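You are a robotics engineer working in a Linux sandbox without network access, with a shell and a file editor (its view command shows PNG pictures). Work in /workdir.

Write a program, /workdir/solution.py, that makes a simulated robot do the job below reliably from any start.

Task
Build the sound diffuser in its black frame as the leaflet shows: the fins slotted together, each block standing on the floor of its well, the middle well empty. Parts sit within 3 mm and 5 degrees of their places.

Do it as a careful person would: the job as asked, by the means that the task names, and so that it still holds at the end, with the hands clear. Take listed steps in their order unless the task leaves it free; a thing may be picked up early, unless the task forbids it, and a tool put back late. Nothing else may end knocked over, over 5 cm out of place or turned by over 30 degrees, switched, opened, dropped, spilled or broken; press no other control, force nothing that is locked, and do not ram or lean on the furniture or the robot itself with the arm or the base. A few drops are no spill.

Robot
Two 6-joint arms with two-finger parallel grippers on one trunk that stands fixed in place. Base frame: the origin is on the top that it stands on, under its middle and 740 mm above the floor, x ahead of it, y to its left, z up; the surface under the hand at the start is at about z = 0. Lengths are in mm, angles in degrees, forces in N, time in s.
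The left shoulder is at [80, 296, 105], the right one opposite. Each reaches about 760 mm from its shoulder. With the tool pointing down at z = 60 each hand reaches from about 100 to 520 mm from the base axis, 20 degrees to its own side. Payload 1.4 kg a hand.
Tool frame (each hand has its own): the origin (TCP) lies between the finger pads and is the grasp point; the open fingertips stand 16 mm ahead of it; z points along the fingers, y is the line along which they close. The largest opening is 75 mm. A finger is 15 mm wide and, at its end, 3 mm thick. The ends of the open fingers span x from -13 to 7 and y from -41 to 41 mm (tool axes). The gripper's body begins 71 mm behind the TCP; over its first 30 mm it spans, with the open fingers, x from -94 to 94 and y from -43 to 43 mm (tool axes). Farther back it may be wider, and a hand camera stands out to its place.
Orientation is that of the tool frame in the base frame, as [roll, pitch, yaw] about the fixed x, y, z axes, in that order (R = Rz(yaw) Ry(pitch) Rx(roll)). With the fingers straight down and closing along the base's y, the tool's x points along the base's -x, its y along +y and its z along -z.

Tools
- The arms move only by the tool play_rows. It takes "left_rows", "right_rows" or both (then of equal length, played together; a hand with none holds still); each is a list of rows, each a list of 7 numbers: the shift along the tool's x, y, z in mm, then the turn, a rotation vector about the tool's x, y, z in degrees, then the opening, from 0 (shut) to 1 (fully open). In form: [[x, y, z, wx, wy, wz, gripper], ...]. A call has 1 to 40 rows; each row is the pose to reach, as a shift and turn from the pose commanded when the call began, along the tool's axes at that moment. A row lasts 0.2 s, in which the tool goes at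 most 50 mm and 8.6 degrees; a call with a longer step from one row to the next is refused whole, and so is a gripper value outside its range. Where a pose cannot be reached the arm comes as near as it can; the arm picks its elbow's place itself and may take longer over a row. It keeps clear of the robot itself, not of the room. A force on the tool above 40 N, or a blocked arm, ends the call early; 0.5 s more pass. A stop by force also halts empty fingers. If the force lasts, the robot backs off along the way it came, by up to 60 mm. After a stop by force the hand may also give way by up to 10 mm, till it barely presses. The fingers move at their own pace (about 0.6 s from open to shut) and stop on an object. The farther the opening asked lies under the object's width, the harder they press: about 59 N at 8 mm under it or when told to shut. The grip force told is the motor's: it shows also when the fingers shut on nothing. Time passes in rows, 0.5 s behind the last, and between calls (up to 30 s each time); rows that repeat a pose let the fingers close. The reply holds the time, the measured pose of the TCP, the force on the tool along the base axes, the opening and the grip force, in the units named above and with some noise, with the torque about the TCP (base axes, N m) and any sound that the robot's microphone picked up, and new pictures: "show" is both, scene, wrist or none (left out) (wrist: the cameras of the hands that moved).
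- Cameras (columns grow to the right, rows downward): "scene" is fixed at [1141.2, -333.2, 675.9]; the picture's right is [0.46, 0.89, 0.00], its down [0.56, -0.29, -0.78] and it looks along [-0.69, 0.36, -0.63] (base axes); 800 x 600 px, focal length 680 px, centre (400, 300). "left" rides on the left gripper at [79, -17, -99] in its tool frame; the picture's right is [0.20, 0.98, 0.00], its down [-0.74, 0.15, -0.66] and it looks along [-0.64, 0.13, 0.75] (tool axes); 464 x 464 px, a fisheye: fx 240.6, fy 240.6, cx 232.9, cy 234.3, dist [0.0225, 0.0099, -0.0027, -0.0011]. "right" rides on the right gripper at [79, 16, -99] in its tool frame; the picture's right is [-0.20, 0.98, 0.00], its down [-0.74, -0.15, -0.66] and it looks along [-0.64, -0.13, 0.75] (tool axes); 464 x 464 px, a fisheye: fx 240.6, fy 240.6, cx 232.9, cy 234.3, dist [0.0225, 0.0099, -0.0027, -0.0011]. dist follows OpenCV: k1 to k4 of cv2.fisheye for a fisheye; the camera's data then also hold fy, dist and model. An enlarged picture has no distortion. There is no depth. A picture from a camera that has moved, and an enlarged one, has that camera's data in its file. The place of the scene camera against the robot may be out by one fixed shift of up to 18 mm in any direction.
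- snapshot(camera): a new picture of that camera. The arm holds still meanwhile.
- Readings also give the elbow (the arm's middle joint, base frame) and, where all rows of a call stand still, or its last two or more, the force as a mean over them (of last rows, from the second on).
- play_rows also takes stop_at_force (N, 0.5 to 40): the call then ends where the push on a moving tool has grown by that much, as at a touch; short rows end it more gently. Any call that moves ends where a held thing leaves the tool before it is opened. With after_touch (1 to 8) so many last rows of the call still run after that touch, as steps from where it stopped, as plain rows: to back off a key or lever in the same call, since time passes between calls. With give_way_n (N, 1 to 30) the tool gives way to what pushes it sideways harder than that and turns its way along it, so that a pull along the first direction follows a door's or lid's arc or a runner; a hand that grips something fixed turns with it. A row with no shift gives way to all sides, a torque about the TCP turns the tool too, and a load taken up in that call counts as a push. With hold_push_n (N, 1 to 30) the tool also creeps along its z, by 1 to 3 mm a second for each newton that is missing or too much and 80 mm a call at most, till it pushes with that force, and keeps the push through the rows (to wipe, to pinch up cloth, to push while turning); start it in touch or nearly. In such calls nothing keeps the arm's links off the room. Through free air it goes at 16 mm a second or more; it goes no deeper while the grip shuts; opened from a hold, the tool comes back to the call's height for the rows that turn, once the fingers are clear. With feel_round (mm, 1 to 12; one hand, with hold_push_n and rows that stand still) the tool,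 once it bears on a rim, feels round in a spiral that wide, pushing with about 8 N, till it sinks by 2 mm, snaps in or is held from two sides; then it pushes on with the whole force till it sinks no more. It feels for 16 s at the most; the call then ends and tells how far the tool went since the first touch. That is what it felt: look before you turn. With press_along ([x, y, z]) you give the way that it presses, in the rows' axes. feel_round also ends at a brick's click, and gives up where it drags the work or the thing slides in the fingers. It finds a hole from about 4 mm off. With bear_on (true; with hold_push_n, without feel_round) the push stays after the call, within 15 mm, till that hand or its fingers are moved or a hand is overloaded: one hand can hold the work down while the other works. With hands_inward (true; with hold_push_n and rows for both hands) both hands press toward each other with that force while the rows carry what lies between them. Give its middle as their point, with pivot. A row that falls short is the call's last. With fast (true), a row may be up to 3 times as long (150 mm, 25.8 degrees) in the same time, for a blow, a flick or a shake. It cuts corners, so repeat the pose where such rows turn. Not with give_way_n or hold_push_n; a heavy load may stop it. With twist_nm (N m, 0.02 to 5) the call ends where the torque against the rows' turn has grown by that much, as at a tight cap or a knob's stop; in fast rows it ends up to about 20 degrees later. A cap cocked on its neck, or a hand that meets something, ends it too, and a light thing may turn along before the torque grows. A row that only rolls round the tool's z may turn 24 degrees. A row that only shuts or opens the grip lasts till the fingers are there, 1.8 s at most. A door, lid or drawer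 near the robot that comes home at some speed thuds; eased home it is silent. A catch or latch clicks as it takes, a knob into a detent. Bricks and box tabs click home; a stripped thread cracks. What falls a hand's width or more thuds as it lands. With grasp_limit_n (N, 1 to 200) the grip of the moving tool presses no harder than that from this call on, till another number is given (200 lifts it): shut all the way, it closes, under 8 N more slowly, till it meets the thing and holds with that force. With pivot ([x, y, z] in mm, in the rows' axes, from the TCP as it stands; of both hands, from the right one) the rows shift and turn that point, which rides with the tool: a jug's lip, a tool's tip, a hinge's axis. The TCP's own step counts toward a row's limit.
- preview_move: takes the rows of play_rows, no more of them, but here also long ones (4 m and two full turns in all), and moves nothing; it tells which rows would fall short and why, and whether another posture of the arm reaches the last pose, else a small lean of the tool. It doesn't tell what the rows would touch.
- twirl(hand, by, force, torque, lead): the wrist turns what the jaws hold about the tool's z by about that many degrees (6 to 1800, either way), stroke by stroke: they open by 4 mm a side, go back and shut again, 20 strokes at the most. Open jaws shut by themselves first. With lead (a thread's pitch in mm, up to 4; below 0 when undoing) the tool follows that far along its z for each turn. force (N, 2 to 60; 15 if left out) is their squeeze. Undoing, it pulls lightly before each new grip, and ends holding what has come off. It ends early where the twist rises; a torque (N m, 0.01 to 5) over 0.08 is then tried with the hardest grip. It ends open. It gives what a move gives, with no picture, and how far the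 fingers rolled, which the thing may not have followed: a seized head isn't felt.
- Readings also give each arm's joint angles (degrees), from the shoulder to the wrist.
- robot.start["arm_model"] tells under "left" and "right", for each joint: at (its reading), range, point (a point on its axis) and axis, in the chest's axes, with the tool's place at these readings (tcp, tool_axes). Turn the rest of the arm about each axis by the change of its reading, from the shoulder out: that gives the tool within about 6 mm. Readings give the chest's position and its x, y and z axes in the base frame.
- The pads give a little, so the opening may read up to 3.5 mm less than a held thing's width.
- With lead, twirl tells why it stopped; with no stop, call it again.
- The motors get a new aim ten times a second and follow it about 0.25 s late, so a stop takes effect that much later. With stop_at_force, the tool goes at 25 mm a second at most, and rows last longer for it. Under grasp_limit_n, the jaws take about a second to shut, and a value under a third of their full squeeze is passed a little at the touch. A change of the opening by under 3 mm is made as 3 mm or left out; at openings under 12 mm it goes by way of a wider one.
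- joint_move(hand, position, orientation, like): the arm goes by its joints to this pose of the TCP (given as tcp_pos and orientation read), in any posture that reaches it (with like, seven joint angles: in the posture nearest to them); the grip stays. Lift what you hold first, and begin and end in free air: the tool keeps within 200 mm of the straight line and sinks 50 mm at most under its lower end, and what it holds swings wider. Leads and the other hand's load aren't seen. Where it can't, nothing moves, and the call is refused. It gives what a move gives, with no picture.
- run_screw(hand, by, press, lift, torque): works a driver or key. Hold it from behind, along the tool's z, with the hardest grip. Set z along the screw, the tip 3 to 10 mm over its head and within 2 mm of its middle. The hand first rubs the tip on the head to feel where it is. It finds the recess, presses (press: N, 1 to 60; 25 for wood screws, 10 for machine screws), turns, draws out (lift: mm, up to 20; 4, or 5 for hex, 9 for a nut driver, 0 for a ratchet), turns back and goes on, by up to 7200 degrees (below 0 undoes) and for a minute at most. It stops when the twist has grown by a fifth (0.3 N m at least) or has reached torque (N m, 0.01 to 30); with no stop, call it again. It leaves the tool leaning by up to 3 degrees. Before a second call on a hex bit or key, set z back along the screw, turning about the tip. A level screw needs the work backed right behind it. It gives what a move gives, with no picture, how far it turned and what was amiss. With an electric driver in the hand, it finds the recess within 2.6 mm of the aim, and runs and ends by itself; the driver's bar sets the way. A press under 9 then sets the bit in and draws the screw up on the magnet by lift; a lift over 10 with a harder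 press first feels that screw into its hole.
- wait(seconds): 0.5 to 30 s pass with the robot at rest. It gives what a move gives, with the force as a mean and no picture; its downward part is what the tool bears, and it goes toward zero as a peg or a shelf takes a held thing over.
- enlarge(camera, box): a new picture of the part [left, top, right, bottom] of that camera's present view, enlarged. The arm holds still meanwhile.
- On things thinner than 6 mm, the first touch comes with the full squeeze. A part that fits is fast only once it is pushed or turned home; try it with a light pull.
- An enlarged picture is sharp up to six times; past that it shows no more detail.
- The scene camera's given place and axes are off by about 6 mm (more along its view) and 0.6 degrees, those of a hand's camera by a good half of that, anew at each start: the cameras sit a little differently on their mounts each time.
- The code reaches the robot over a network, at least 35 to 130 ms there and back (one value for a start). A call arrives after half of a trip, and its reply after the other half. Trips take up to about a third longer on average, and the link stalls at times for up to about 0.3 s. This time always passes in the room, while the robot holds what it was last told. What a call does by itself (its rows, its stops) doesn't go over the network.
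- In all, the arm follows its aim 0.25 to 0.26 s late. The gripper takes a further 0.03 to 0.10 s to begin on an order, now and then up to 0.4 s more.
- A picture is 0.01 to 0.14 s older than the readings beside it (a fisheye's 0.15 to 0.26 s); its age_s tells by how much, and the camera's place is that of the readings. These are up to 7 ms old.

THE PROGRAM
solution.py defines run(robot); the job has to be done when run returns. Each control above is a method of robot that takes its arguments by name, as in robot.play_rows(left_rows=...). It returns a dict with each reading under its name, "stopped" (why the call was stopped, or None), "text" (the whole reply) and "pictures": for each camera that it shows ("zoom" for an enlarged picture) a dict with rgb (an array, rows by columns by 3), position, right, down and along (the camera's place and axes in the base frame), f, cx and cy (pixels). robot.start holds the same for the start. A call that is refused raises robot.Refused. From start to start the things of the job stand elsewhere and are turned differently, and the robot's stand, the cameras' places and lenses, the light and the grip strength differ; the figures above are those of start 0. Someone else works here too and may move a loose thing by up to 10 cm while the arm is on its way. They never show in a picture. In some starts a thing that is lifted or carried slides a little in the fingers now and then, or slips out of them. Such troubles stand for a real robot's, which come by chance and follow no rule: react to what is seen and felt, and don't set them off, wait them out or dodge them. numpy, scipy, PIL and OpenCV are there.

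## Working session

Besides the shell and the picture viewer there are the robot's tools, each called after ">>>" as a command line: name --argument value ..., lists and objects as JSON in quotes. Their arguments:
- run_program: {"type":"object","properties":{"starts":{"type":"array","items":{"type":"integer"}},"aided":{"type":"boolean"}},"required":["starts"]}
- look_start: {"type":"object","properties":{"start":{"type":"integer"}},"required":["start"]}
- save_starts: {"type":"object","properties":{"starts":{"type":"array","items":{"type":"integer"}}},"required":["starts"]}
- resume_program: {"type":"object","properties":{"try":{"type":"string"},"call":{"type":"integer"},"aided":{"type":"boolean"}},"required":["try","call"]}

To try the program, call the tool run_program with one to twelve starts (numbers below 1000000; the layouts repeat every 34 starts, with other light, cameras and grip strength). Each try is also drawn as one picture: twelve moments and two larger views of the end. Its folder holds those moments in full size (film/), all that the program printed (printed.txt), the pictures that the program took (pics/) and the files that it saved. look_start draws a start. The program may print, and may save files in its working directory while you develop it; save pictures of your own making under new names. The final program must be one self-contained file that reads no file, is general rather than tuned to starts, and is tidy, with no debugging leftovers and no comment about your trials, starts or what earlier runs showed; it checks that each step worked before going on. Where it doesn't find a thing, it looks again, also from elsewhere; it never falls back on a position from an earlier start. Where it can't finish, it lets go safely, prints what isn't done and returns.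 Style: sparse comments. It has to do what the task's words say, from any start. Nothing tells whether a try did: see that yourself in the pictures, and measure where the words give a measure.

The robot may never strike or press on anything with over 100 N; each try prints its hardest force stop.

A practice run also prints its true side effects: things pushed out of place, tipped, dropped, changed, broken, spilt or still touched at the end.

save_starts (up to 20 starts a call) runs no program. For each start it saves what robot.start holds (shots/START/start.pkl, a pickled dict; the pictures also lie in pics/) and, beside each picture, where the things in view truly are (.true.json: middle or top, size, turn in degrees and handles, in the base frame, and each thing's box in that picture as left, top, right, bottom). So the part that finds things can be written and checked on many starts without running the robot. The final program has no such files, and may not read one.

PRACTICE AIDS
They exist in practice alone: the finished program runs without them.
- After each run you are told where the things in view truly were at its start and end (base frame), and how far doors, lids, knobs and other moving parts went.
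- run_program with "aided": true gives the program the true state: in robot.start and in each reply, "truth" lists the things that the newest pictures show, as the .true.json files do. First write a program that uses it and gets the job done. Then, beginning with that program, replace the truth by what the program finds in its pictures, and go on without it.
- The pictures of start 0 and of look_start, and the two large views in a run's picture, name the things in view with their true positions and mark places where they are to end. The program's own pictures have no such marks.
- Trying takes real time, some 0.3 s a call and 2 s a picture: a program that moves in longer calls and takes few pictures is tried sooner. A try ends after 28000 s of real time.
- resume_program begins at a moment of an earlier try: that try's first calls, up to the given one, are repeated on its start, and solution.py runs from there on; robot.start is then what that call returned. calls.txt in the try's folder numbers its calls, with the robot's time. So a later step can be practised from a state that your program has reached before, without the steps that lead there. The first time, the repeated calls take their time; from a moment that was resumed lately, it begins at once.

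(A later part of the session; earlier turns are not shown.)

```bash
cd /workdir && cat src/job.py
```

```text
PATTERN = [['padauk', 'maple', 'walnut', 'bamboo', 'padauk'],
           ['bamboo', 'walnut', None, 'padauk', 'maple'],
           ['walnut', 'maple', 'bamboo', 'maple', 'walnut']]
SEATS = ([('long', planar(0, y * PITCH, 0, FLOOR)) for y in (0.5, -0.5)] +
         [('short', planar(x * PITCH, 0, 90, FLOOR)) for x in (1.5, 0.5, -0.5, -1.5)] +
         [(kind, planar((c - 2) * PITCH, (1 - r) * PITCH, 0, FLOOR))
          for kind in HEIGHT for c in range(4, -1, -1) for r in range(3) if PATTERN[r][c] == kind])
LOOKOUTS = [pose(tool_axes(heading, tilt) @ rot(EX, swing), p) for p, heading, tilt, swing in (
    ((330, -190, 270), -65, -20, -28), ((305, -38, 325), -57, -21, -28), ((520, -90, 250), -60, -15, -42),
    ((440, -300, 300), -90, -10, -40), ((240, 20, 250), -30, -25, -20))]
PARTS = [*LENGTH, *HEIGHT]
TABLE = (50, 820, -410, 300)
# Seen from the rack: where the frame is out of the hand's way, and where a fin is stood for a new grip.
ASIDE, STAND = planar(-280, -200, -12), planar(-275, -325, -8)
GRIP_DEPTH = {'maple': 13.0, 'bamboo': 15.0, 'padauk': 15.0, 'walnut': 22.0}
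TILTS = [*range(0, 135, 5), *range(-120, -45, 10)]
NUDGED = 8, 8
QUARTERS = [planar(0, 0, 90 * k) for k in range(4)]
NOTHING = np.zeros((0, 4))


def choose(options):
    for option in options:
        return option
    raise Trouble('a place is out of reach')


def upright(T, z=0.0):
    return planar(*T[:2, 3], yaw_of(T), z)


def raised(T, z):
    return moved(T, (0, 0, z))


def radius_of(T):
    return math.dist(T[:2, 3], SHOULDER[:2])


def bearing(point):
    return math.degrees(math.atan2(point[1] - SHOULDER[1], point[0] - SHOULDER[0]))


def vantage(point, turn, distance):
    """A pose of the hand at which its camera sees that point past the fingers."""
    R = tool_axes(bearing(point) + turn, np.interp(math.dist(point[:2], SHOULDER[:2]), (500, 700), (25, 55)))
    return within_reach(pose(R, point - R @ (*CAMERA[:2], distance)))


def lying(kind):
    """The pose of a block that lies along x, its middle over the origin."""
    return pose(rot(EY, 90), (-HEIGHT[kind] / 2, 0, BLOCK / 2))


def sides(kind):
    """The turns that bring a block into its own place again."""
    return [flip @ quarter for flip in (np.eye(4), pose(rot(EX, 180), (0, 0, HEIGHT[kind]))) for quarter in QUARTERS]


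def hold(tilt, x, low):
    """A grip in a thing's own frame: the fingertips stand at x and reach down to the height low."""
    R = tool_axes(0, tilt)
    tips = np.array([(-5, 0, 16), (6, 0, 16)]) @ R.T
    return pose(R, (x - (R @ (-1, 0, 10))[0], 0, low - tips[:, 2].min()))


def middle_hold(tilt):
    """A grip on a fin that keeps the fingers inside its middle well."""
    return hold(tilt, (tilt - 19) / 7, FIN_HEIGHT - 14)


def block_hold(kind, tilt):
    return hold(tilt, 0, HEIGHT[kind] - GRIP_DEPTH[kind])


class Job:
    def __init__(self, robot):
        start = robot.start
        reading, pic = read_pose(start), start['pictures']['right']
        self.world = World(reading, inv(reading) @ View(pic).T)
        self.world.observe(self.world.view(pic), self.world.hand)
        self.arm = Arm(robot, self.world)
        self.frame = self.rack = self.home = None
        self.sights, self.tried = [], []

    def loose(self, *kinds):
        return [t for t in self.world.things if t.kind in kinds and t.parent in (None, self.rack)]

    def seated(self, *kinds):
        return [t for t in self.world.things if t.kind in kinds and t.parent and t.parent is self.frame]

    def missing(self, kind):
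        return sum(k == kind for k, _ in SEATS) - sum(t.kind == kind for t in self.world.things)

    def empty_seats(self):
        return [(kind, seat) for kind, seat in SEATS if all(apart(t.T, seat)[0] > 15 for t in self.seated(kind))]

    # Looking

    def try_out(self, view, kind, guesses, least, doubt, parent=None):
        """Add a thing to the world at the guess that the picture bears out best, if it does."""
        if guesses:
            thing = self.world.add(kind, guesses[0], parent, 0, 0)
            if self.world.seek(view, thing, guesses, least, doubt):
                return thing
            self.world.remove(thing)

    def find_frame(self, view, like, hidden):
        if self.frame and self.sees_frame(view):
            return True
        facing = yaw_of(self.frame.T) if self.frame else 0
        guesses = [T @ planar(0, 0, 180 * round((facing - yaw_of(T)) / 180))
                   for _, T in spot(view, like['black'], hidden, (*FRAME_SIZE, RIM), 9, (250, 750, -400, 200))[:4]]
        if guesses and self.frame:
            return self.world.seek(view, self.frame, guesses, 0.4, (20, 5))
        if guesses:
            self.frame = self.try_out(view, 'frame', guesses, 0.4, (20, 5))
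        return bool(guesses and self.frame)

    def find_rack(self, view, like, hidden):
        for _, T in spot(view, like['fin'], hidden, (110, 215, 30), 9, (600, 900, -300, 200))[:1]:
            self.rack = self.world.add('rack', T @ planar(0, 0, -180 * round(yaw_of(T) / 180)), None, 0, 0)
            for y in RACK_SLOTS:
                self.world.add('short', planar(0, y, 0, RACK_FLOOR), self.rack, (1, 0.3, 0), 0)
            self.world.seek(view, self.rack, [self.rack.T], 0.2, (10, 5))

    def sort_fins(self, view):
        """Tell the long fins in the rack from the short ones by their overhang."""
        like = likeness(view)['fin']
        overhang = [(x, 0, z) for x in (-95, -88, -81, -74) for z in (12, 20, 28)]
        for fin in sorted(self.loose(*LENGTH), key=lambda f: -lookup(view, like, apply(f.place, overhang)).mean())[:2]:
            fin.kind = 'long'
        self.world.observe(view, self.rack)

    def find_blocks(self, view, like, hidden, kind):
        height = HEIGHT[kind]
        spots = spot(view, like[kind], hidden, (BLOCK, BLOCK, height), 3.5, TABLE)
        if self.home is not None:
            spots += [(score, T @ lying(kind)) for score, T in spot(view, like[kind], hidden, (height, BLOCK, BLOCK), 3.5, TABLE)]
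        spots.sort(key=lambda s: -s[0])
        while self.missing(kind):
            guesses = [T for score, T in spots if score > 0.52 and room([T], core(kind), self.world.things, False) > 0]
            if not (guesses and self.try_out(view, kind, guesses[:10], 0.47, (5, 8))):
                break

    def sight(self):
        """Take a picture and keep it, with the likeness of its colours and with what the hand hides."""
        arm, view = self.arm, self.arm.look()
        if not arm.load:
            self.world.observe(view, self.world.hand)
        self.sights.append((view, likeness(view), covered(view, self.world.bodies([arm.load] if arm.load else []))))
        return self.sights[-1]

    def survey(self):
        """Look over the table from three places, or from more if need be, and find the loose things anew."""
        arm, world = self.arm, self.world
        arm.lift(max(200 - arm.place[2, 3], 20))
        arm.anchor()
        stale, frame_seen, self.sights = self.loose(*HEIGHT), False, []
        for k, goal in enumerate(LOOKOUTS):
            if k > 2 and frame_seen and self.rack and self.missing('short') >= 0 and not any(map(self.missing, HEIGHT)):
                break
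            if room([goal], arm.outline(), self.world.others(world.hand)) < 15:
                continue
            arm.travel(goal)
            while stale:
                world.remove(stale.pop())
            view, like, hidden = self.sight()
            frame_seen |= self.find_frame(view, like, hidden)
            if self.rack:
                world.observe(view, self.rack, 0.3)
            for block in self.loose(*HEIGHT):
                fit = world.fit(view, block)
                if not world.accept(view, fit, 0.3) and fit.count > 30:
                    world.remove(block)
            if not self.rack:
                self.find_rack(view, like, hidden)
            if not self.loose('leaflet'):
                score, T = spot_leaflet(view, like['paper'])
                if score > 0.55:
                    world.add('leaflet', T, None, 0, 0)
            for kind in filter(self.missing, HEIGHT):
                self.find_blocks(view, like, hidden, kind)
            if k >= 2 and self.missing('short') < 0:
                self.sort_fins(view)
        if not (frame_seen and self.rack):
            raise Trouble('the frame or the rack is not to be seen')
        if self.home is None:
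            self.home = self.frame.place

    def look_at(self, point, turn, distance):
        self.arm.opening = OPEN
        self.arm.travel(vantage(point, turn, distance))
        return self.sight()[0]

    def find_seated(self, kind):
        """Look whether a missing part stands in its seat."""
        for turn in (-40, 40):
            view = self.look_at(apply(self.frame.place, (0, 0, 60)), turn, 170)
            self.check_frame(view)
        return self.try_out(view, kind, [seat for k, seat in self.empty_seats() if k == kind], 0.55, None, self.frame)

    def find_fin(self, kind):
        """Look closely for a missing fin along the rack's empty grooves and where fins are stood."""
        view = self.look_at(apply(self.rack.place, (-70, 0, 20)), 10, 90)
        self.world.observe(view, self.rack)
        taken = [fin.T[1, 3] for fin in self.loose(*LENGTH) if fin.parent]
        grooves = [planar(x, y, 0, RACK_FLOOR) for y in RACK_SLOTS for x in range(-90, 21, 10) if all(abs(y - t) > 10 for t in taken)]
        if not self.try_out(view, kind, grooves, 0.38, ((4, 0.3, 0), 0), self.rack):
            stand = self.rack.place @ STAND
            self.try_out(self.look_at(stand[:3, 3], 30, 150), kind, [stand], 0.5, NUDGED)

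    def find_tumbled(self, kind):
        """Look closely for a missing block that lies anyhow on other things."""
        world = self.world
        known = world.bodies([t for t in world.things if t.kind == kind])[:-1]
        score, T = spot_tumbled([(view, np.where(hidden | covered(view, known), np.float32(0.4), like[kind]))
                                 for view, like, hidden in self.sights], (BLOCK, BLOCK, HEIGHT[kind]), TABLE)
        block = None
        for turn in (30, -30) if score > 0.25 else ():
            view = self.look_at(apply(T, (0, 0, HEIGHT[kind] / 2)), turn, 120)
            self.sees_frame(view)
            if block:
                world.observe(view, block, 0.35)
            else:
                block = self.try_out(view, kind, [T], 0.4, ((4, 4, 4), 6))
        return block

    def sees_frame(self, view):
        self.world.loosen(self.frame, (0.4, 0.4, 0), (0, 0, 0.2))
        fit = self.world.best_fit(view, self.frame, NUDGED)
        jumped = fit.doubt and apart(fit.D @ self.frame.place, self.frame.place)[0] > 12
        return not jumped and self.world.accept(view, fit, 0.34)

    def check_frame(self, view):
        if not self.sees_frame(view):
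            raise Trouble('the frame is not where it was')

    def check_part(self, view, part, least, doubt=None):
        if not self.world.observe(view, part, least, doubt):
            self.world.remove(part)
            raise Trouble(f'a {part.kind} part is not where it was')

    def check_held(self, view, thing, slide=8, gain=0.12):
        across = np.rint(np.abs(thing.T[1, :3]))
        doubt = (5, 5, slide) * (1 - across), 8 * across
        if not self.world.observe(view, thing, 0.25, doubt, gain):
            swings = [turned(thing.T, EY, degrees, (0, 0, 10)) for degrees in range(-90, 91, 15)]
            swung = self.world.seek(view, thing, swings, 0.35, doubt)
            raise Trouble(f'a {thing.kind} part ' + ('has swung round in the fingers' if swung else 'is not seen in the fingers'))

    def watch(self, thing, slide=0, gain=0.12):
        """See anew how the held part stands to the frame. How far it has slid down shows only while its foot is free."""
        view = self.arm.look()
        self.check_frame(view)
        self.check_held(view, thing, slide, gain)

    def height_over(self, thing, seat):
        """How far the higher end of a part stands above its seat."""
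        half = LENGTH.get(thing.kind, 0) / 2
        return apply(inv(self.frame.place @ seat) @ thing.place, [(-half, 0, 0), (half, 0, 0)])[:, 2].max()

    # Holding

    def failed_twice(self, T):
        """Whether the hand has gripped twice near this pose since the last part was seated."""
        return sum(mm < 15 and degrees < 12 for mm, degrees in (apart(T, old) for old in self.tried)) > 1

    def shut_on(self, width):
        if not -2.5 < self.arm.grip(0) - width < 4:
            raise Trouble('the fingers missed')

    def attach(self, thing):
        """Note that the fingers have squared and centred a thing between them."""
        T = inv(self.arm.place) @ thing.place
        k = np.abs(T[1, :3]).argmax()
        T = turned(T, np.cross(T[:3, k] * np.sign(T[1, k]), EY), math.degrees(1), (0, 0, 10))
        T = moved(T, (0, -T[1, 3], 0))
        self.world.put(thing, T, self.world.hand, 1.5 - 1.1 * np.eye(3)[k], 0.7)

    def carry(self, thing, T):
        """The pose of the hand at which the held thing stands at T."""
        return T @ inv(thing.T)

    def set_down(self, thing, T, opening, squeeze=FULL_SQUEEZE):
        arm = self.arm
        goal = self.carry(thing, T)
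        arm.line(raised(goal, 15), raised(goal, -2), mm=5, learn=0, squeeze=squeeze)
        high = (arm.place - goal)[2, 3]
        if high > 17:
            arm.lift(30)
            raise Trouble('something is in the way')
        if high > 6:
            arm.line(raised(arm.place, -2), learn=0, squeeze=squeeze)
        self.world.leave(thing, moved(T, (thing.place - T)[:3, 3] * (1, 1, 0)), *level_sigmas(T, 1.5, 1.5))
        arm.grip(opening)

    # Blocks

    def block_grips(self, block, poses, gap, wanted, without=(), rolls=(0,)):
        """For each tilt, the cost and the turn of the best grip with which a block goes through these poses."""
        others, best = self.world.others(block, *without), {}
        for tilt, side, roll in itertools.product(TILTS, sides(block.kind), rolls):
            turn = side @ planar(0, 0, roll) @ planar(-math.copysign(roll / 4, tilt), 0)
            way = [T @ turn @ block_hold(block.kind, tilt) for T in poses]
            T, top = way[-1], (poses[-1] @ side)[2, 2]
            if top > -0.5 and abs(T[2, 1]) < 0.5 and T[2, 2] < -0.3 and easy(way) and not self.failed_twice(T):
                clear = room(rise(T, T[2, 3] + 110, 22), hand_points(gap), others)
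                q, stretch = joints(T)
                cost = abs(q[5]) / 8 + abs(q[4] - 90) / 3 + 5 * max(wanted - clear, 0) + max(30 - stretch, 0) / 2 + 2 * abs(roll)
                if clear > 0 and cost < best.get(tilt, (math.inf,))[0]:
                    best[tilt] = cost, turn
        return best

    def pick_grips(self, block, *without):
        """A lying block may also be taken askew, for the fingers roll it square as they shut."""
        rolls = (0,) if block.place[2, 2] > 0.9 else (0, -14, 14, -28, 28)
< truncated lines 318-407 >
...        self.world.put(part, seat, self.frame, 0.3, 0.3)
            arm.lift(40)
            view = arm.look()
            self.check_frame(view)
            self.check_part(view, part, 0.2, ((0, 0, 4), (0, 2, 0)))
            if self.height_over(part, seat) < 3:
                return self.world.put(part, seat, self.frame, 0.3, 0.3)
        self.world.remove(part)
        raise Trouble(f'a {part.kind} part stays above its seat')

    def fill_well(self, kind, seat):
        for _ in range(4):
            blocks = sorted(self.loose(kind), key=lambda b: radius_of(b.place))
            way = [self.frame.place @ seat @ step for step in self.way_in(seat)[:-1] + [np.eye(4)]]
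            places = self.block_grips(blocks[0], way, 44, 3)
            for block in blocks:
                picks = self.pick_grips(block)
                if picks.keys() & places.keys():
                    self.take_block(block, picks, places)
                    return self.seat_block(block, seat)
            if self.frame_astray() and self.pick_grips(blocks[0]):
                self.move_frame(self.rack.place @ ASIDE)
            else:
                self.dig_out(blocks[0])
        raise Trouble(f'no grip brings a {kind} block into its well')

    def dig_out(self, block):
        """Set a block aside, after moving the neighbours or the frame that keep the fingers from it."""
        body = swept([block.place], balls(shell(block.kind)))

        def gap(thing):
            return room([np.eye(4)], body, [thing], False)

        for _ in range(4):
            if self.set_aside(block):
                return
            near = sorted((other for other in self.loose(*HEIGHT) if other is not block and gap(other) < 70), key=gap)
            if self.pick_grips(block, *near):
                any(self.set_aside(other, body + (0, 0, 0, 70)) for other in near)
            elif body[:, 2].min() < 8 and self.pick_grips(block, self.frame, *near):
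                goals = [self.frame.place @ turn @ planar(50, 0) @ inv(turn) for turn in QUARTERS]
                self.move_frame(max(goals, key=lambda T: gap(Thing('frame', T))), block)
        raise Trouble(f'a {block.kind} block is out of reach')

    # The frame

    def frame_astray(self):
        mm, degrees = apart(self.frame.place, self.rack.place @ ASIDE)
        return mm > 22 or degrees > 7

    def handles(self):
        """Grips on the frame's wall or on a part in it, with what they hold and its width."""
        for tilt in range(10, 56, 5):
            yield planar(0, 6 - FRAME_SIZE[1] / 2) @ hold(tilt, 0, FLOOR + 5), self.frame, 12
            for fin in self.seated('long'):
                yield fin.T @ middle_hold(tilt), fin, 4
            for block, quarter in itertools.product(self.seated(*HEIGHT), QUARTERS):
                yield block.T @ quarter @ block_hold(block.kind, tilt), block, BLOCK

    def clear(self, cloud):
        """Move the blocks that stand in this cloud of balls."""
        cloud = cloud[cloud[:, 2] - cloud[:, 3] < HEIGHT['walnut'] + 15]
        for block in self.loose(*HEIGHT):
            if room([np.eye(4)], cloud, [block], False) < 8 and not self.set_aside(block, cloud):
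                raise Trouble(f'a {block.kind} block is in the way')

    def move_frame(self, goal, *stuck):
        arm, frame = self.arm, self.frame
        way = [frame.place] + between(frame.place, goal, 25, 6)
        grip, width = choose((grip, width) for grip, part, width in self.handles()
                             if easy([raised(T @ grip, z) for T in (frame.place, goal) for z in (0, 40)])
                             and room([frame.place @ grip], hand_points(width + 14), [t for t in self.seated(*SHAPES) if t is not part]) > 3
                             and room([T @ grip for T in way], hand_points(width + 18), stuck) > 8)
        self.clear(np.vstack([self.fin_space(), swept(way[1:], balls(shell('frame'))), swept([T @ grip for T in way], hand_points(width))]))
        arm.opening = width + 18
        arm.travel(raised(frame.place @ grip, 40))
        self.check_frame(arm.look())
        arm.line(raised(frame.place @ grip, 20), frame.place @ grip, mm=8)
        self.shut_on(width)
        held, shift = inv(arm.place) @ frame.place, (goal - frame.place)[:3, 3]
        arm.line(moved(goal, 9 * shift / np.linalg.norm(shift) - EZ) @ inv(held), mm=8, learn=0)
        self.world.leave(frame, upright(arm.place @ held), (4, 4, 0), (0, 0, 4))
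        arm.grip(width + 14)
        arm.lift(60)
        self.check_frame(arm.look())

    def push_home(self):
        """Push the finished diffuser toward its first place, with both fingertips on its wall."""
        arm, frame = self.arm, self.frame
        push = planar(0, -FRAME_SIZE[1] / 2 - 6, 90) @ hold(52, 0, 15)
        turn = np.clip(yaw_of(inv(frame.place) @ self.home), -10, 10)
        goal = planar(*self.home[:2, 3], yaw_of(frame.place) + turn) @ push
        arm.opening = OPEN
        arm.travel(raised(frame.place @ planar(0, -25) @ push, 25))
        self.check_frame(arm.look())
        arm.line(frame.place @ planar(0, -12) @ push, frame.place @ push, goal, mm=8, learn=0)
        arm.line(moved(goal, 0.8 * (goal - arm.place)[:3, 3] * (1, 1, 0)), mm=8, learn=0)
        self.world.leave(frame, upright(arm.place @ inv(push)), (6, 6, 0), (0, 0, 5))
        arm.line(raised(frame.place @ planar(0, -30) @ push, 30), learn=0)
        self.check_frame(arm.look())

    # Fins

    def fin_way(self, fin):
        """Poses of the hand that take a fin out of the rack. The farther it is, the less of its corner is pinched, and the more askew."""
        pinches = [(20, 0), (17, 0), (14, 0), (14, 2), (14, 4)] + [(12 - skew / 6, skew) for skew in range(4, 27, 2)]
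        for (depth, skew), tilt in itertools.product(pinches, np.arange(52, 61, 0.5)):
            corner = fin.place @ planar(depth - LENGTH[fin.kind] / 2, 0, 0, FIN_HEIGHT - 2.5 - 0.6 * depth)
            # With this roll the fingertip's edge lies flat on the fin.
            R = rot(EX, skew / math.tan(math.radians(tilt)) + min(skew, 2)) @ tool_axes(skew, tilt)
            first, square = (corner @ pose(S, -16 * S[:, 2]) for S in (R, tool_axes(0, tilt + skew / 6)))
            if apply(first, CAMERA)[2] > 20.5 and easy([first], 7 - skew / 5):
                out = choose(T for T in (moved(square, (-back, 0, 14)) for back in range(8, 110, 3)) if easy([T], 12))
                return [first, moved(first, (-0.5 * skew, 0, 2)), out, moved(out, (-20, 0, 45))]
        raise Trouble('a fin is out of reach')

    def stand_space(self, kind, stand):
        poses = [stand @ hold(54, x - LENGTH[kind] / 2, 13) for x in (5, 35, 65)]
        return np.vstack([swept(poses, hand_points(24)), swept([stand], balls(shell(kind)) + (0, 0, 0, 20))])

    def fin_space(self):
        """Balls that fill the room which the hand needs till all fins are out of the rack."""
        clouds = [NOTHING]
        for fin in self.loose(*LENGTH):
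            if fin.parent:
                poses = [moved(T, (-back, 0, 0)) for T in self.fin_way(fin)[:3] for back in (0, 22)]
                clouds += [swept(poses, hand_points(24)), self.stand_space(fin.kind, self.rack.place @ STAND)]
        return np.vstack(clouds)

    def draw_fin(self, fin):
        arm, world = self.arm, self.world
        arm.opening = 24
        arm.travel(moved(self.fin_way(fin)[0], (-22, 0, 22)))
        view = arm.look()
        world.observe(view, self.rack)
        world.observe(view, fin)
        first, *out = self.fin_way(fin)
        arm.line(moved(first, (-11, 0, 5)), mm=4, learn=0)
        arm.creep(first)
        arm.grip(0)
        self.attach(fin)
        if world.gap < 1.5:
            raise Trouble('the fingers missed a fin')
        arm.line(*out, mm=5, learn=0)

    def stand_fin(self, fin, stand):
        """Set a fin down on its edge, far end first where the camera would else touch the table. A light grip lets it level itself."""
        low = max(23 - apply(self.carry(fin, stand), CAMERA)[2], 0)
        pitch = math.degrees(low / (LENGTH[fin.kind] + 110))
        self.set_down(fin, stand @ turned(np.eye(4), EY, pitch, (LENGTH[fin.kind] / 2, 0, 0)), 13, 12)
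        fin.T = upright(fin.T)

    def grip_middle(self, fin, seat):
        """Take a fin that stands on the table by its middle."""
        arm, world = self.arm, self.world
        grip = choose(g for g in map(middle_hold, range(10, 54, 2))
                      if easy([raised(T @ g, z) for T in (fin.place, self.frame.place @ seat) for z in (0, 55)], 7))
        if arm.opening != 13:
            arm.opening = 30
            arm.travel(within_reach(raised(fin.place @ grip, 35)))
            self.check_part(arm.look(), fin, 0.35, NUDGED)
        for _ in range(3):
            arm.line(moved(fin.place @ grip, (-15, 0, -4 if arm.opening == 13 else 16)), fin.place @ grip, mm=6)
            self.shut_on(4)
            self.attach(fin)
            view = arm.look()
            self.check_frame(view)
            if not world.seek(view, fin, [fin.T @ planar(x, 0) for x in range(-15, 16, 3)], 0.3, ((1, 0, 0), 0)):
                raise Trouble('a fin is not seen in the fingers')
            if abs((inv(fin.T) - grip)[0, 3]) < 4:
                return arm.lift(30)
            arm.grip(13)
            world.leave(fin, upright(fin.place), (1, 1, 0), (0, 0, 1))
        raise Trouble('the fingers miss the middle of a fin')

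    def seat_fin(self, fin, seat):
        """Dip the near end into its groove, draw it against the groove's back, level the fin and push it down."""
        arm = self.arm
        lean, clear, dip, entry, back, side = (3, 28, 12, 2, 2, 0) if fin.kind == 'long' else (6, 45, 19, -0.3, 1, 0.7)
        aim, near_end = side * EY, -LENGTH[fin.kind] / 2 * EX

        def at(x, z, pitch=lean, yaw=0):
            return self.carry(fin, self.frame.place @ seat @ turned(pose(rot(EY, -pitch), aim + (x, 0, z)), EZ, yaw, near_end))

        arm.travel(within_reach(at(entry, clear + 10)), 10)
        for swing, gain in ((0, 0.12), (1.5, 0.12), (-1.5, 0.01), (0, 0.01)):
            self.watch(fin, 8, gain)
            arm.line(at(entry, clear), at(back, dip), mm=4, learn=0)
            self.watch(fin)
            miss = apply(inv(self.frame.place @ seat), fin.place[:3, 3]) - back * EX
            arm.line(at(-5, dip), at(-5, 9, 0, swing), at(-4.5, 6, 0, -swing), at(-4, 1, 0), at(-1, -9, 0), mm=2.5, learn=0)
            self.watch(fin)
            if self.height_over(fin, seat) < 4:
                return self.release(fin, seat, 16)
            aim = aim - np.clip(miss, -2, 2) * (1, 1, 0)
            arm.line(raised(arm.place, 20), within_reach(at(entry, clear + 10)), mm=8)
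        raise Trouble('a fin does not go in')

    def fill_grooves(self, kind, seat):
        if self.frame_astray():
            self.move_frame(self.rack.place @ ASIDE)
        self.clear(self.fin_space())
        fin = min(self.loose(kind), key=lambda f: (f.parent is not None, f.place[1, 3]))
        if fin.parent:
            self.draw_fin(fin)
            self.arm.travel(self.carry(fin, raised(self.rack.place @ STAND, 35)), 24)
            self.check_frame(self.arm.look())
            self.stand_fin(fin, self.rack.place @ STAND)
        self.grip_middle(fin, seat)
        self.seat_fin(fin, seat)

    # The whole job

    def put_down(self, thing):
        """Leave the held thing at a free place on the table."""
        arm, others = self.arm, self.world.others(thing)
        if thing.kind in LENGTH:
            drag = [Thing('frame', T) for T in between(self.frame.place, self.rack.place @ ASIDE, 25, 6)]
            stands = [self.rack.place @ moved(STAND, (x, y, 0)) for x in (0, -40, 40) for y in range(0, 320, 20)]
            stand = max((T for T in stands if easy([self.carry(thing, T)])),
                        key=lambda T: min(room([np.eye(4)], self.stand_space(thing.kind, T), others + drag, False), 5))
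            arm.travel(self.carry(thing, raised(stand, 35)), 24)
            self.stand_fin(thing, stand)
            arm.grip(24)
            return arm.lift(45)
        places = (T @ side for laid in (np.eye(4), lying(thing.kind))
                  for T in self.free_spots(thing, NOTHING, laid) for side in sides(thing.kind))
        self.put_block(thing, choose(T for T in places if easy([self.carry(thing, raised(T, z)) for z in (0, 25)])
                                     and room([self.carry(thing, T)], hand_points(52), others) > 3))

    def recover(self):
        arm = self.arm
        if arm.load and arm.grip(0) < 1.5:
            self.world.remove(arm.load)
        if not arm.load:
            arm.grip(min(max(self.world.gap + 12, 24), OPEN))
        self.survey()
        if arm.load:
            self.put_down(arm.load)

    def work(self):
        for kind in filter(self.missing, PARTS):
            if self.find_seated(kind):
                continue
            if kind in LENGTH:
                self.find_fin(kind)
            elif block := self.find_tumbled(kind):
                self.dig_out(block)
        for kind, seat in self.empty_seats():
            if not self.loose(kind):
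                raise Trouble(f'no {kind} part is to be seen')
            (self.fill_grooves if kind in LENGTH else self.fill_well)(kind, seat)
            self.tried = []
        for _ in range(3):
            if (inv(self.frame.place) @ self.home)[1, 3] > 20:
                self.push_home()
        self.arm.travel(LOOKOUTS[0])

    def let_go(self):
        """Leave whatever is held, at a free place or else on what lies below it, and raise the hand."""
        arm = self.arm
        with contextlib.suppress(Trouble, ValueError):
            if arm.load:
                self.put_down(arm.load)
        with contextlib.suppress(Trouble):
            if arm.load:
                drop = swept([arm.place], arm.outline())[:, 2].min()
                arm.line(raised(arm.place, -drop), mm=4, learn=0, stop_at_force=15)
        with contextlib.suppress(Trouble):
            arm.grip(min(self.world.gap + 12, OPEN))
            arm.lift(max(200 - arm.place[2, 3], 20))

    def finish(self, step):
        """Work on through setbacks, looking anew after each, till all is done or one part has failed too often."""
        setbacks = collections.Counter()
        while max(setbacks.values(), default=0) < 8:
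            try:
                step()
                return self.work()
            except (Trouble, ValueError) as trouble:
                print(f'Setback: {trouble}')
                setbacks[len(self.empty_seats())] += 1
                step = self.recover
        self.let_go()


def run(robot):
    job = Job(robot)
    park_left(robot)
    job.finish(job.survey)
    left = collections.Counter(kind for kind, _ in job.empty_seats())
    if left:
        print('Not done. Parts still to be placed:', ', '.join(f'{n} {kind}' for kind, n in left.items()))
    else:
        print('The diffuser is built.')
```

```bash
cd /workdir && sed -n 314,412p src/job.py
```

```text
    def pick_grips(self, block, *without):
        """A lying block may also be taken askew, for the fingers roll it square as they shut."""
        rolls = (0,) if block.place[2, 2] > 0.9 else (0, -14, 14, -28, 28)
        return self.block_grips(block, [raised(block.place, 30), block.place], 56, 8, without, rolls)

    def take_block(self, block, picks, places):
        """Lift a block with the best grip that also serves where it goes, and name its sides as they will stand there."""
        arm = self.arm
        tilt = min(picks.keys() & places.keys(), key=lambda t: picks[t][0] + places[t][0] + abs(t - 10) / 2)
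        grip = picks[tilt][1] @ block_hold(block.kind, tilt)
        self.tried.append(block.place @ grip)
        arm.opening = 58
        arm.travel(within_reach(raised(block.place @ grip, 40)))
        self.check_part(arm.look(), block, 0.45 if block.place[2, 3] < 8 and block.place[2, 2] > 0.99 else 0.3, NUDGED)
        goal = block.place @ grip
        arm.line(moved(goal, 22 * (EZ - goal[2, 1] * goal[:3, 1])), goal, mm=8)
        self.shut_on(BLOCK)
        block.T = block.T @ picks[tilt][1] @ inv(places[tilt][1])
        self.attach(block)
        arm.lift(25)

    def free_spots(self, block, cloud, laid):
        """Places for a block on the table, outside that cloud, the roomiest first."""
        others, body = self.world.others(block), balls(shell(block.kind))
        spots = [planar(x, y, bearing((x, y))) @ laid
                 for x in range(150, 700, 15) for y in np.arange((self.rack.place @ STAND)[1, 3], 150, 15)]

        def merit(T):
            free = min(room([T], body, others, False), room([np.eye(4)], cloud, [Thing(block.kind, T)], False) + 20)
            return min(free, 45) - abs(radius_of(T) - 300) / 40

        return sorted((T for T in spots if 200 < radius_of(T) < 570), key=merit, reverse=True)[:60:4]

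    def put_block(self, block, T):
        self.arm.travel(self.carry(block, raised(T, 25)), 24)
        self.check_held(self.arm.look(), block)
        self.set_down(block, T, 52)
        self.arm.lift(35)

    def set_aside(self, block, cloud=NOTHING):
        """Stand a block at a free place. One that lies and can't be stood up at once is laid where it can."""
        picks = self.pick_grips(block)
        for laid in (np.eye(4), QUARTERS[1] @ lying(block.kind)) if picks else ():
            for T in self.free_spots(block, cloud, laid):
                places = self.block_grips(block, [raised(T, 25), T], 52, 6)
                if picks.keys() & places.keys() and any(0 <= tilt < 70 for tilt in places):
                    self.take_block(block, picks, places)
                    self.put_block(block, T)
                    return True
        return False

    def way_in(self, seat):
        """Poses of a block, seen from its seat: leaning, it dips into the well, slides against the fins there and is righted."""
        def beside(d):
            return max([HEIGHT[t.kind] for t in self.seated(*HEIGHT) if math.dist(t.T[:3, 3], seat[:3, 3] + PITCH * d) < 15] + [44])

        inner = np.r_[np.abs(seat[:2, 3]) < (1.5 * PITCH, 0.5 * PITCH), False]
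        side = np.where(inner, [1 if beside(e) < beside(-e) else -1 for e in (EX, EY, EZ)], -np.sign(seat[:3, 3])) * (1, 1, 0)
        hover = max(map(beside, (EX, -EX, EY, -EY))) + 12
        steps = ((0, -4, hover, 0), (0, -4, 42, 7), (-3.5, -4, 38, 7), (-3.5, -4, 27, 7), (5.5, 5, 27, 7), (4, 4, 22, 1.5),
                 (1, 1, 12, 0), (0, 0, -8, 0))
        return [moved(turned(np.eye(4), np.cross(EZ, side * inner), lean, side * BLOCK / 2), side * np.where(inner, a, b) + z * EZ)
                for a, b, z, lean in steps]

    def seat_block(self, block, seat):
        arm, way = self.arm, self.way_in(seat)

        def at(step, shift=(0, 0, 0)):
            return self.carry(block, self.frame.place @ seat @ moved(step, shift))

        arm.travel(within_reach(raised(at(way[0]), 15)), 28)
        for shift, yaw in (((0, 0, 0), 0), ((1.5, 1.5, -2), 1.5), ((-1.5, -1.5, -2), -1.5)):
            self.watch(block, 8)
            arm.line(at(way[0], (0, 0, -6)), at(way[1]), mm=6, learn=0)
            self.watch(block)
            arm.line(*(at(planar(0, 0, yaw) @ step, shift) for step in way[2:]), mm=2.5, learn=0)
            self.watch(block)
            if self.height_over(block, seat) < 6:
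                return self.release(block, seat, 46)
            arm.line(raised(arm.place, 15), at(way[0]), mm=8)
        raise Trouble(f'a {block.kind} block does not go in')

    def release(self, part, seat, opening):
        """Let go of a part in its seat. If it is then seen to stand high, press it down once more."""
        arm, grip = self.arm, self.arm.place
        for again in range(3):
            if again:
                arm.line(raised(grip, 15), grip, mm=8)
                arm.grip(0)
                arm.line(raised(grip, -12), mm=3, learn=0)
            arm.line(arm.place, learn=0)
            arm.grip(opening)
            self.world.put(part, seat, self.frame, 0.3, 0.3)
            arm.lift(40)
            view = arm.look()
            self.check_frame(view)
            self.check_part(view, part, 0.2, ((0, 0, 4), (0, 2, 0)))
            if self.height_over(part, seat) < 3:
```

```bash
cd /workdir && cat src/kin.py src/shapes.py src/space.py src/find.py
```

```text
import collections
import contextlib
import functools
import itertools
import math

import cv2
import numpy as np
from scipy.spatial import ConvexHull
from scipy.spatial.transform import Rotation

EX, EY, EZ = np.eye(3)


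def rot(axis, degrees):
    return cv2.Rodrigues(np.asarray(axis, float) * math.radians(degrees))[0]


def pose(R=None, p=(0, 0, 0)):
    T = np.eye(4)
    if R is not None:
        T[:3, :3] = R
    T[:3, 3] = p
    return T


def inv(T):
    return pose(T[:3, :3].T, -T[:3, :3].T @ T[:3, 3])


def apply(T, P):
    return np.asarray(P, float) @ T[:3, :3].T + T[:3, 3]


def rotvec(R):
    return np.degrees(Rotation.from_matrix(R).as_rotvec())


def tool_axes(heading, tilt):
    """Fingers leaning by tilt from straight down toward heading, closing on a level line."""
    return rot(EZ, heading) @ rot(EY, -tilt) @ np.diag([-1.0, 1.0, -1.0])


SHOULDER, CAMERA = np.array([60.0, -300, 105]), (79.0, 16.0, -99.0)
LOW = np.array([-148, -88, 14, -88, 2, -118.0])
HIGH = np.array([173, 118, 170, 88, 178, 118.0])


def joints(T):
    """The right arm's joint angles for a tool pose, and the stretch (mm) left in it."""
    x, z = T[:3, 0], T[:3, 2]
    w = T[:3, 3] - 166.3 * z - 44 * x - SHOULDER
    az = math.atan2(w[1], w[0])
    er = np.array([math.cos(az), math.sin(az), 0])
    et = np.array([-er[1], er[0], 0])
    lean = math.atan2(z @ er, -z[2])
    r = math.hypot(w[0], w[1]) - 20 - 74 * math.sin(lean)
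    h = w[2] + 74 * math.cos(lean)
    d = math.hypot(r, h)
    a, b = 264.0, 252.24
    bend = math.acos(np.clip((d * d - a * a - b * b) / (2 * a * b), -1, 1))
    q2 = math.degrees(math.atan2(r, h) - math.atan2(b * math.sin(bend), a + b * math.cos(bend)))
    q3 = math.degrees(bend) + 13.76
    q4 = 180 - math.degrees(lean) - q2 - q3
    q5 = 90 - math.degrees(math.asin(np.clip(z @ et, -1, 1)))
    x0 = -(math.cos(lean) * er + math.sin(lean) * EZ)
    q6 = math.degrees(math.atan2(np.cross(x0, x) @ z, x0 @ x))
    return np.array([math.degrees(az), q2, q3, q4, q5, q6]), a + b - d


def cramp(T, q):
    """How far the hand and its camera are from meeting the arm's own foot and shoulder."""
    out = rot(EZ, q[0]) @ EX
    upper = math.sin(math.radians(q[1])) * out + math.cos(math.radians(q[1])) * EZ
    camera = apply(T, CAMERA)
    from_foot = np.linalg.norm(camera - np.clip(camera, (20, -400, 0), (100, -200, 20))) - 52
    camera -= SHOULDER + 20 * out
    from_upper = np.linalg.norm(camera - max(camera @ upper, 0) * upper) - 67
    radius = math.dist(T[:2, 3], SHOULDER[:2])
    return min(from_foot, from_upper, radius - 120, max(3 * (145 - q[2]), radius - 190))


def chain(q):
    """The right arm at these angles: the tool's pose, and each joint's axis and a point on it."""
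    points = np.array([(60, -300, 64), (80, -300, 105), (80, -300, 369), (325, -300, 429), (325, -300, 355), (325, -300, 355.0)])
    axes = np.array([EZ, EY, EY, EY, -EX, -EZ])
    T = np.eye(4)
    for i, turn in enumerate(np.asarray(q) - (0, 0, 90, 90, 90, 0)):
        points[i], axes[i] = apply(T, points[i]), T[:3, :3] @ axes[i]
        T = pose(None, points[i]) @ pose(rot(axes[i], turn)) @ pose(None, -points[i]) @ T
    return T @ pose(tool_axes(0, 0), (281, -300, 188.7)), axes, points
PITCH, FLOOR, RIM, FIN_HEIGHT, BLOCK = 41.0, 18.0, 36.0, 34.0, 36.0
FRAME_SIZE = (225.0, 143.0)
RACK_SIZE = (100.0, 230.0)
RACK_FLOOR, RACK_TOP = 5.0, 14.0
HEIGHT = {'maple': 50.0, 'bamboo': 68.0, 'padauk': 86.0, 'walnut': 104.0}
LENGTH = {'long': 210.0, 'short': 128.0}
TONE = {'table': (0, 0, 0), 'black': (-0.75, 0.27, -0.01), 'fin': (-0.23, 0.84, 0.07), 'maple': (0.2, 0.53, 0.04),
        'bamboo': (-0.25, 1.37, 0.26), 'padauk': (-0.55, 1.35, -0.23), 'walnut': (-0.78, 0.8, -0.03),
        'paper': (0.45, 0.3, 0.0)}
MATERIALS = list(TONE) + ['hand']


class Solid:
    """A convex body: its corners, its face planes (n.p <= d) and its edges."""

    def __init__(self, corners):
        self.corners = np.array(corners, float)
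        eq = np.unique(np.round(ConvexHull(self.corners).equations, 6), axis=0)
        self.n, self.d = eq[:, :3], -eq[:, 3]
        on = (np.abs(self.corners @ self.n.T - self.d) < 1e-3).astype(int)
        i, j = np.nonzero(np.triu(on @ on.T >= 2, 1))
        self.edges = np.stack([self.corners[i], self.corners[j]], 1)


def box(xs, ys, zs):
    return Solid([(x, y, z) for x in xs for y in ys for z in zs])


def tooth(a, b, foot, end, across, along_x=True, cut=(1.5, 1.5)):
    """A strip from a to b whose free end has chamfered corners."""
    back = math.copysign(1, foot - end)
    outline = {(a, foot), (b, foot), (a, end + back * cut[0]), (a + cut[0], end),
               (b, end + back * cut[1]), (b - cut[1], end)}
    return Solid([(u, v, z) if along_x else (v, u, z) for u, z in outline for v in across])


def spans(half, wells, slot=4.5):
    """The stretches between the slots of a row of wells."""
    cuts = [(i - (wells - 2) / 2) * PITCH for i in range(wells - 1)]
    return list(zip([-half] + [c + slot / 2 for c in cuts], [c - slot / 2 for c in cuts] + [half]))


def frame_solids():
    x, y = FRAME_SIZE[0] / 2, FRAME_SIZE[1] / 2
    solids = [box((-x, x), (-y, y), (0, FLOOR))]
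    for s in (-1, 1):
        solids += [box((-x, x), (s * (y - 7), s * y), (FLOOR, RIM)), box((s * (x - 7), s * x), (7 - y, y - 7), (FLOOR, RIM))]
        solids += [tooth(a, b, FLOOR, RIM, (s * (y - 12), s * (y - 7))) for a, b in spans(x - 7, 5)]
        solids += [tooth(a, b, FLOOR, RIM, (s * (x - 12), s * (x - 7)), False) for a, b in spans(y - 12, 3)]
    return solids


def fin_solids(kind):
    half, mid = LENGTH[kind] / 2, FIN_HEIGHT / 2
    wells, spine, end = (5, 0, FIN_HEIGHT) if kind == 'long' else (3, FIN_HEIGHT, 0)
    return [box((-half, half), (-2, 2), (spine, mid))] + [tooth(a, b, mid, end, (-2, 2)) for a, b in spans(half, wells)]


RACK_SLOTS = [(k - 2.5) * 38.0 for k in range(6)]


def rack_solids():
    x, y = RACK_SIZE[0] / 2, RACK_SIZE[1] / 2
    bars = zip([-y] + [s + 2.5 for s in RACK_SLOTS], [s - 2.5 for s in RACK_SLOTS] + [y])
    return [box((-x, x), (-y, y), (0, RACK_FLOOR))] + [box((-x, x), ys, (RACK_FLOOR, RACK_TOP)) for ys in bars]


def hand_solids(gap, grow=0.0):
    """Fingers and body in the tool frame."""
    solids = [box((-96 - grow, 10 + grow), (-46 - grow, 46 + grow), (-170, -66 + grow))]
    for s in (-1, 1):
        for levels in (((16, -5, 3), (5, -13, 5), (-18, -23, 10)), ((-18, -23, 10), (-42, -48, 18)),
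                       ((-42, -48, 18), (-58, -94, 24), (-71, -94, 24))):
            solids.append(Solid([(x, s * y, z + grow * (z > 10)) for z, back, thick in levels
                                 for x in (back - grow, 7 + grow) for y in (gap / 2 - grow, gap / 2 + thick + grow)]))
    return solids


def tip_solids(gap):
    return [Solid([(x, s * (gap / 2 + y), z) for z, back, thick in ((16, -5, 2.75), (-6, -24, 6.65))
                   for x in (back, 6) for y in (0, thick)]) for s in (-1, 1)]


SHAPES = {'frame': frame_solids(), 'rack': rack_solids(), 'long': fin_solids('long'), 'short': fin_solids('short'),
          'leaflet': [box((-210, 210), (0, 4), (0, 297))], **{kind: [box((-18, 18), (-18, 18), (0, h))] for kind, h in HEIGHT.items()}}
MATERIAL = {'frame': 'black', 'rack': 'fin', 'long': 'fin', 'short': 'fin', 'leaflet': 'paper', **{kind: kind for kind in HEIGHT}}
def frame_bounds():
    x, y = FRAME_SIZE[0] / 2, FRAME_SIZE[1] / 2
    return [((-x, -y, 0), (x, y, FLOOR)), ((-x, -y, 0), (x, 12 - y, RIM)), ((-x, y - 12, 0), (x, y, RIM)),
            ((-x, -y, 0), (12 - x, y, RIM)), ((x - 12, -y, 0), (x, y, RIM))]


def extent(kind):
    corners = np.concatenate([s.corners for s in SHAPES[kind]])
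    return corners.min(0), corners.max(0)


BOUNDS = {kind: np.array(frame_bounds() if kind == 'frame' else [extent(kind)]) for kind in SHAPES}
LEFT_ARM = np.eye(4), np.array([(-20, 235, 0), (135, 370, 400)])


@functools.cache
def hand_points(gap):
    """Balls (x, y, z, radius) in the tool frame that outline the fingers, the hand's body and the camera."""
    points = []
    for z in (16, 11, 5, -3, -10, -18, -26, -34, -42, -50, -58, -68):
        back, thick = (np.interp(-z, (-16, -5, 18, 42, 58), v) for v in ((-5, -13, -23, -48, -94), (3, 5, 10, 18, 24)))
        points += [(x, s * y, z, 0) for x in np.linspace(back, 6, 3 - int(back / 20)) for y in (gap / 2, gap / 2 + thick) for s in (-1, 1)]
    points += [(x, y, z, 8) for x in np.linspace(-88, 2, 6) for y in np.linspace(-38, 38, 5) for z in (-76, -110, -150)
               if z == -76 or x in (-88, 2) or abs(y) == 38]
    points += [(*CAMERA, 18.5), (60, 12, -112, 12), (40, 8, -124, 12), (20, 4, -136, 12), (-44, 0, -175, 45)]
    return np.array(points, float)


@functools.cache
def shell(kind):
    """Points on the box round a thing."""
    low, high = extent(kind)
    grid = np.stack(np.meshgrid(*(np.linspace(a, b, 2 + int((b - a) / 14)) for a, b in zip(low, high))), -1).reshape(-1, 3)
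    return grid[(np.isclose(grid, low) | np.isclose(grid, high)).any(1)]


def core(kind):
    """A ball well inside a thing."""
    low, high = extent(kind)
    return np.array([(*(low + high) / 2, (high - low).min() / 3)])


def balls(points):
    return np.pad(points, ((0, 0), (0, 1)))


def swept(poses, shape):
    return np.vstack([np.column_stack([apply(T, shape[:, :3]), shape[:, 3]]) for T in poses] or [shape[:0]])


def room(poses, shape, things, table=True):
    """The least distance between a shape of balls, taken through these poses, and the things, the trunk or the table."""
    cloud = swept(poses, shape)
    P, radius = cloud[:, :3], cloud[:, 3]
    least = (np.hypot(P[:, 0], P[:, 1]) - np.interp(P[:, 2], (45, 52, 95, 110), (46, 32, 32, 16)) - radius).min(initial=100)
    if table:
        least = (P[:, 2] - radius).min(initial=least)
    for T, (low, high) in [LEFT_ARM] + [(t.place, b) for t in things for b in BOUNDS[t.kind]]:
        over = np.abs(apply(inv(T), P) - (low + high) / 2) - (high - low) / 2
        least = (np.linalg.norm(np.maximum(over, 0), axis=1) + np.minimum(over.max(1), 0) - radius).min(initial=least)
    return least
BOX_EDGES = np.array([s for s in np.ndindex(3, 3, 3) if s.count(1) == 1]) - 1


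def covered(view, bodies):
    """Which pixels show one of these bodies."""
    w, h = view.size // 3
    uv = (np.stack(np.meshgrid(np.arange(w), np.arange(h)), -1).reshape(-1, 2) + 0.5) * view.size / (w, h) - 0.5
    hit = cast(view.T[:3, 3], view.rays(uv), bodies)[0][:, 0] >= 0
    mask = np.float32(hit | ~view.shows(uv, 0)).reshape(h, w)
    return cv2.resize(mask, tuple(view.size)) > 0.4


def likeness(view):
    """For each material, how likely each pixel shows it. Tones count from the table's, the bluest thing in sight."""
    tone = tones(view.rgb)
    lit = tone[tone[..., 0] > 3.8]
    tone = tone - np.median(lit[lit[:, 1] < np.percentile(lit[:, 1], 8) + 0.08], 0)
    odds = {m: np.exp(-0.5 * (((tone - t) / (0.38, 0.07 + 0.07 * t[1], 0.035 + 0.12 * abs(t[2]))) ** 2).sum(2))
            for m, t in TONE.items()}
    total = sum(odds.values()) + 0.01
    return {m: np.float32(odd / total) for m, odd in odds.items()}


def lookup(view, image, P):
    uv = np.rint(view.project(P)).astype(int)
    return image[np.clip(uv[..., 1], 0, image.shape[0] - 1), np.clip(uv[..., 0], 0, image.shape[1] - 1)]


def fill_score(view, like, axes, centres, half, band):
    """How well boxes with these axes and centres fill an outline of their colour."""
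    points = BOX_EDGES[:, None] + (BOX_EDGES == 0)[:, None] * np.array([-0.75, -0.25, 0.25, 0.75])[:, None]
    outline = ((view.T[:3, 3] - centres)[:, None] @ axes * BOX_EDGES > half).sum(2) == 1
    inner, outer = (lookup(view, like, centres[:, None, None] + (points * h) @ axes.swapaxes(1, 2)[:, None]).mean(2)
                    for h in (np.maximum(half - band, 0), half + band))
    return ((inner - 0.7 * outer) * outline).sum(1) / np.maximum(outline.sum(1), 1)


def spot(view, like, hidden, size, band, area):
    """Scores and poses on the table where a box of this size fills an outline of its colour."""
    half = np.array(size) / 2
    like = np.where(hidden, np.float32(0.4), like)
    centres = np.array([(x, y, half[2]) for x in np.arange(*area[:2], band) for y in np.arange(*area[2:], band)])
    centres = centres[view.shows(view.project(centres)) & (lookup(view, cv2.blur(like * ~hidden, (5, 5)), centres) > 0.35)]
    found = []
    for yaw in np.arange(0, 90 if size[0] == size[1] else 180, 90 / math.ceil(max(half[:2]) * 1.6 / band)):
        score = fill_score(view, like, rot(EZ, yaw)[None], centres, half, band)
        found += [(s, *c[:2], yaw) for s, c in zip(score, centres) if s > 0.25]
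    best = []
    for f in sorted(found, reverse=True):
        if all(math.dist(f[1:3], b[1:3]) > max(min(half[:2]), 15) for b in best):
            best.append(f)
    return [(score, planar(x, y, yaw)) for score, x, y, yaw in best]


def spot_tumbled(sights, size, area):
    """The score and pose of a box that may lie anyhow, from several views, each with the likeness of its colour."""
    rng, half = np.random.default_rng(0), np.array(size) / 2
    grid = np.mgrid[area[0]:area[1]:8, area[2]:area[3]:8, half.min():150:8].reshape(3, -1).T
    votes = sum(lookup(view, cv2.blur(like, (9, 9)), grid) for view, like in sights)
    centres = np.repeat(grid[np.argsort(-votes)[:300]], 12, 0)
    turns = Rotation.from_quat(rng.standard_normal((len(centres), 4)))
    for step in (10, 8, 6, 5, 4, 3, 2, 1.5, 1, 0):
        score = np.mean([fill_score(view, like, turns.as_matrix(), centres, half, max(step, 3.5)) for view, like in sights], 0)
        best = np.repeat(np.argsort(-score)[:100], 15)
        centres = centres[best] + rng.normal(0, step / 2, (len(best), 3))
        turns = Rotation.from_rotvec(rng.normal(0, step / 40, (len(best), 3))) * turns[best]
    return score.max(), pose(turns[0].as_matrix(), centres[0]) @ planar(0, 0, 0, -half[2])


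def spot_leaflet(view, like):
    """The score and pose of the leaning leaflet, by the white border along its foot and up its sides."""
    lean = pose(rot(EX, -30))
    border = np.array([(x, 0, 0, 0, 0, 1) for x in range(-180, 181, 40)] + [(210 * s, 0, z, -s, 0, 0) for s in (-1, 1) for z in (15, 35, 55)])
    feet = np.array([(x, y, 0) for x in range(400, 850, 6) for y in range(0, 300, 4)])
    best = []
    for yaw in range(-40, 41, 2):
        inner, outer = (lookup(view, like, feet[:, None] + apply(planar(0, 0, yaw) @ lean, border[:, :3] + d * border[:, 3:])) for d in (5, -6))
        score = (inner - outer).mean(1)
        best.append((score.max(), planar(*feet[score.argmax(), :2], yaw) @ lean))
    return max(best, key=lambda b: b[0])
```

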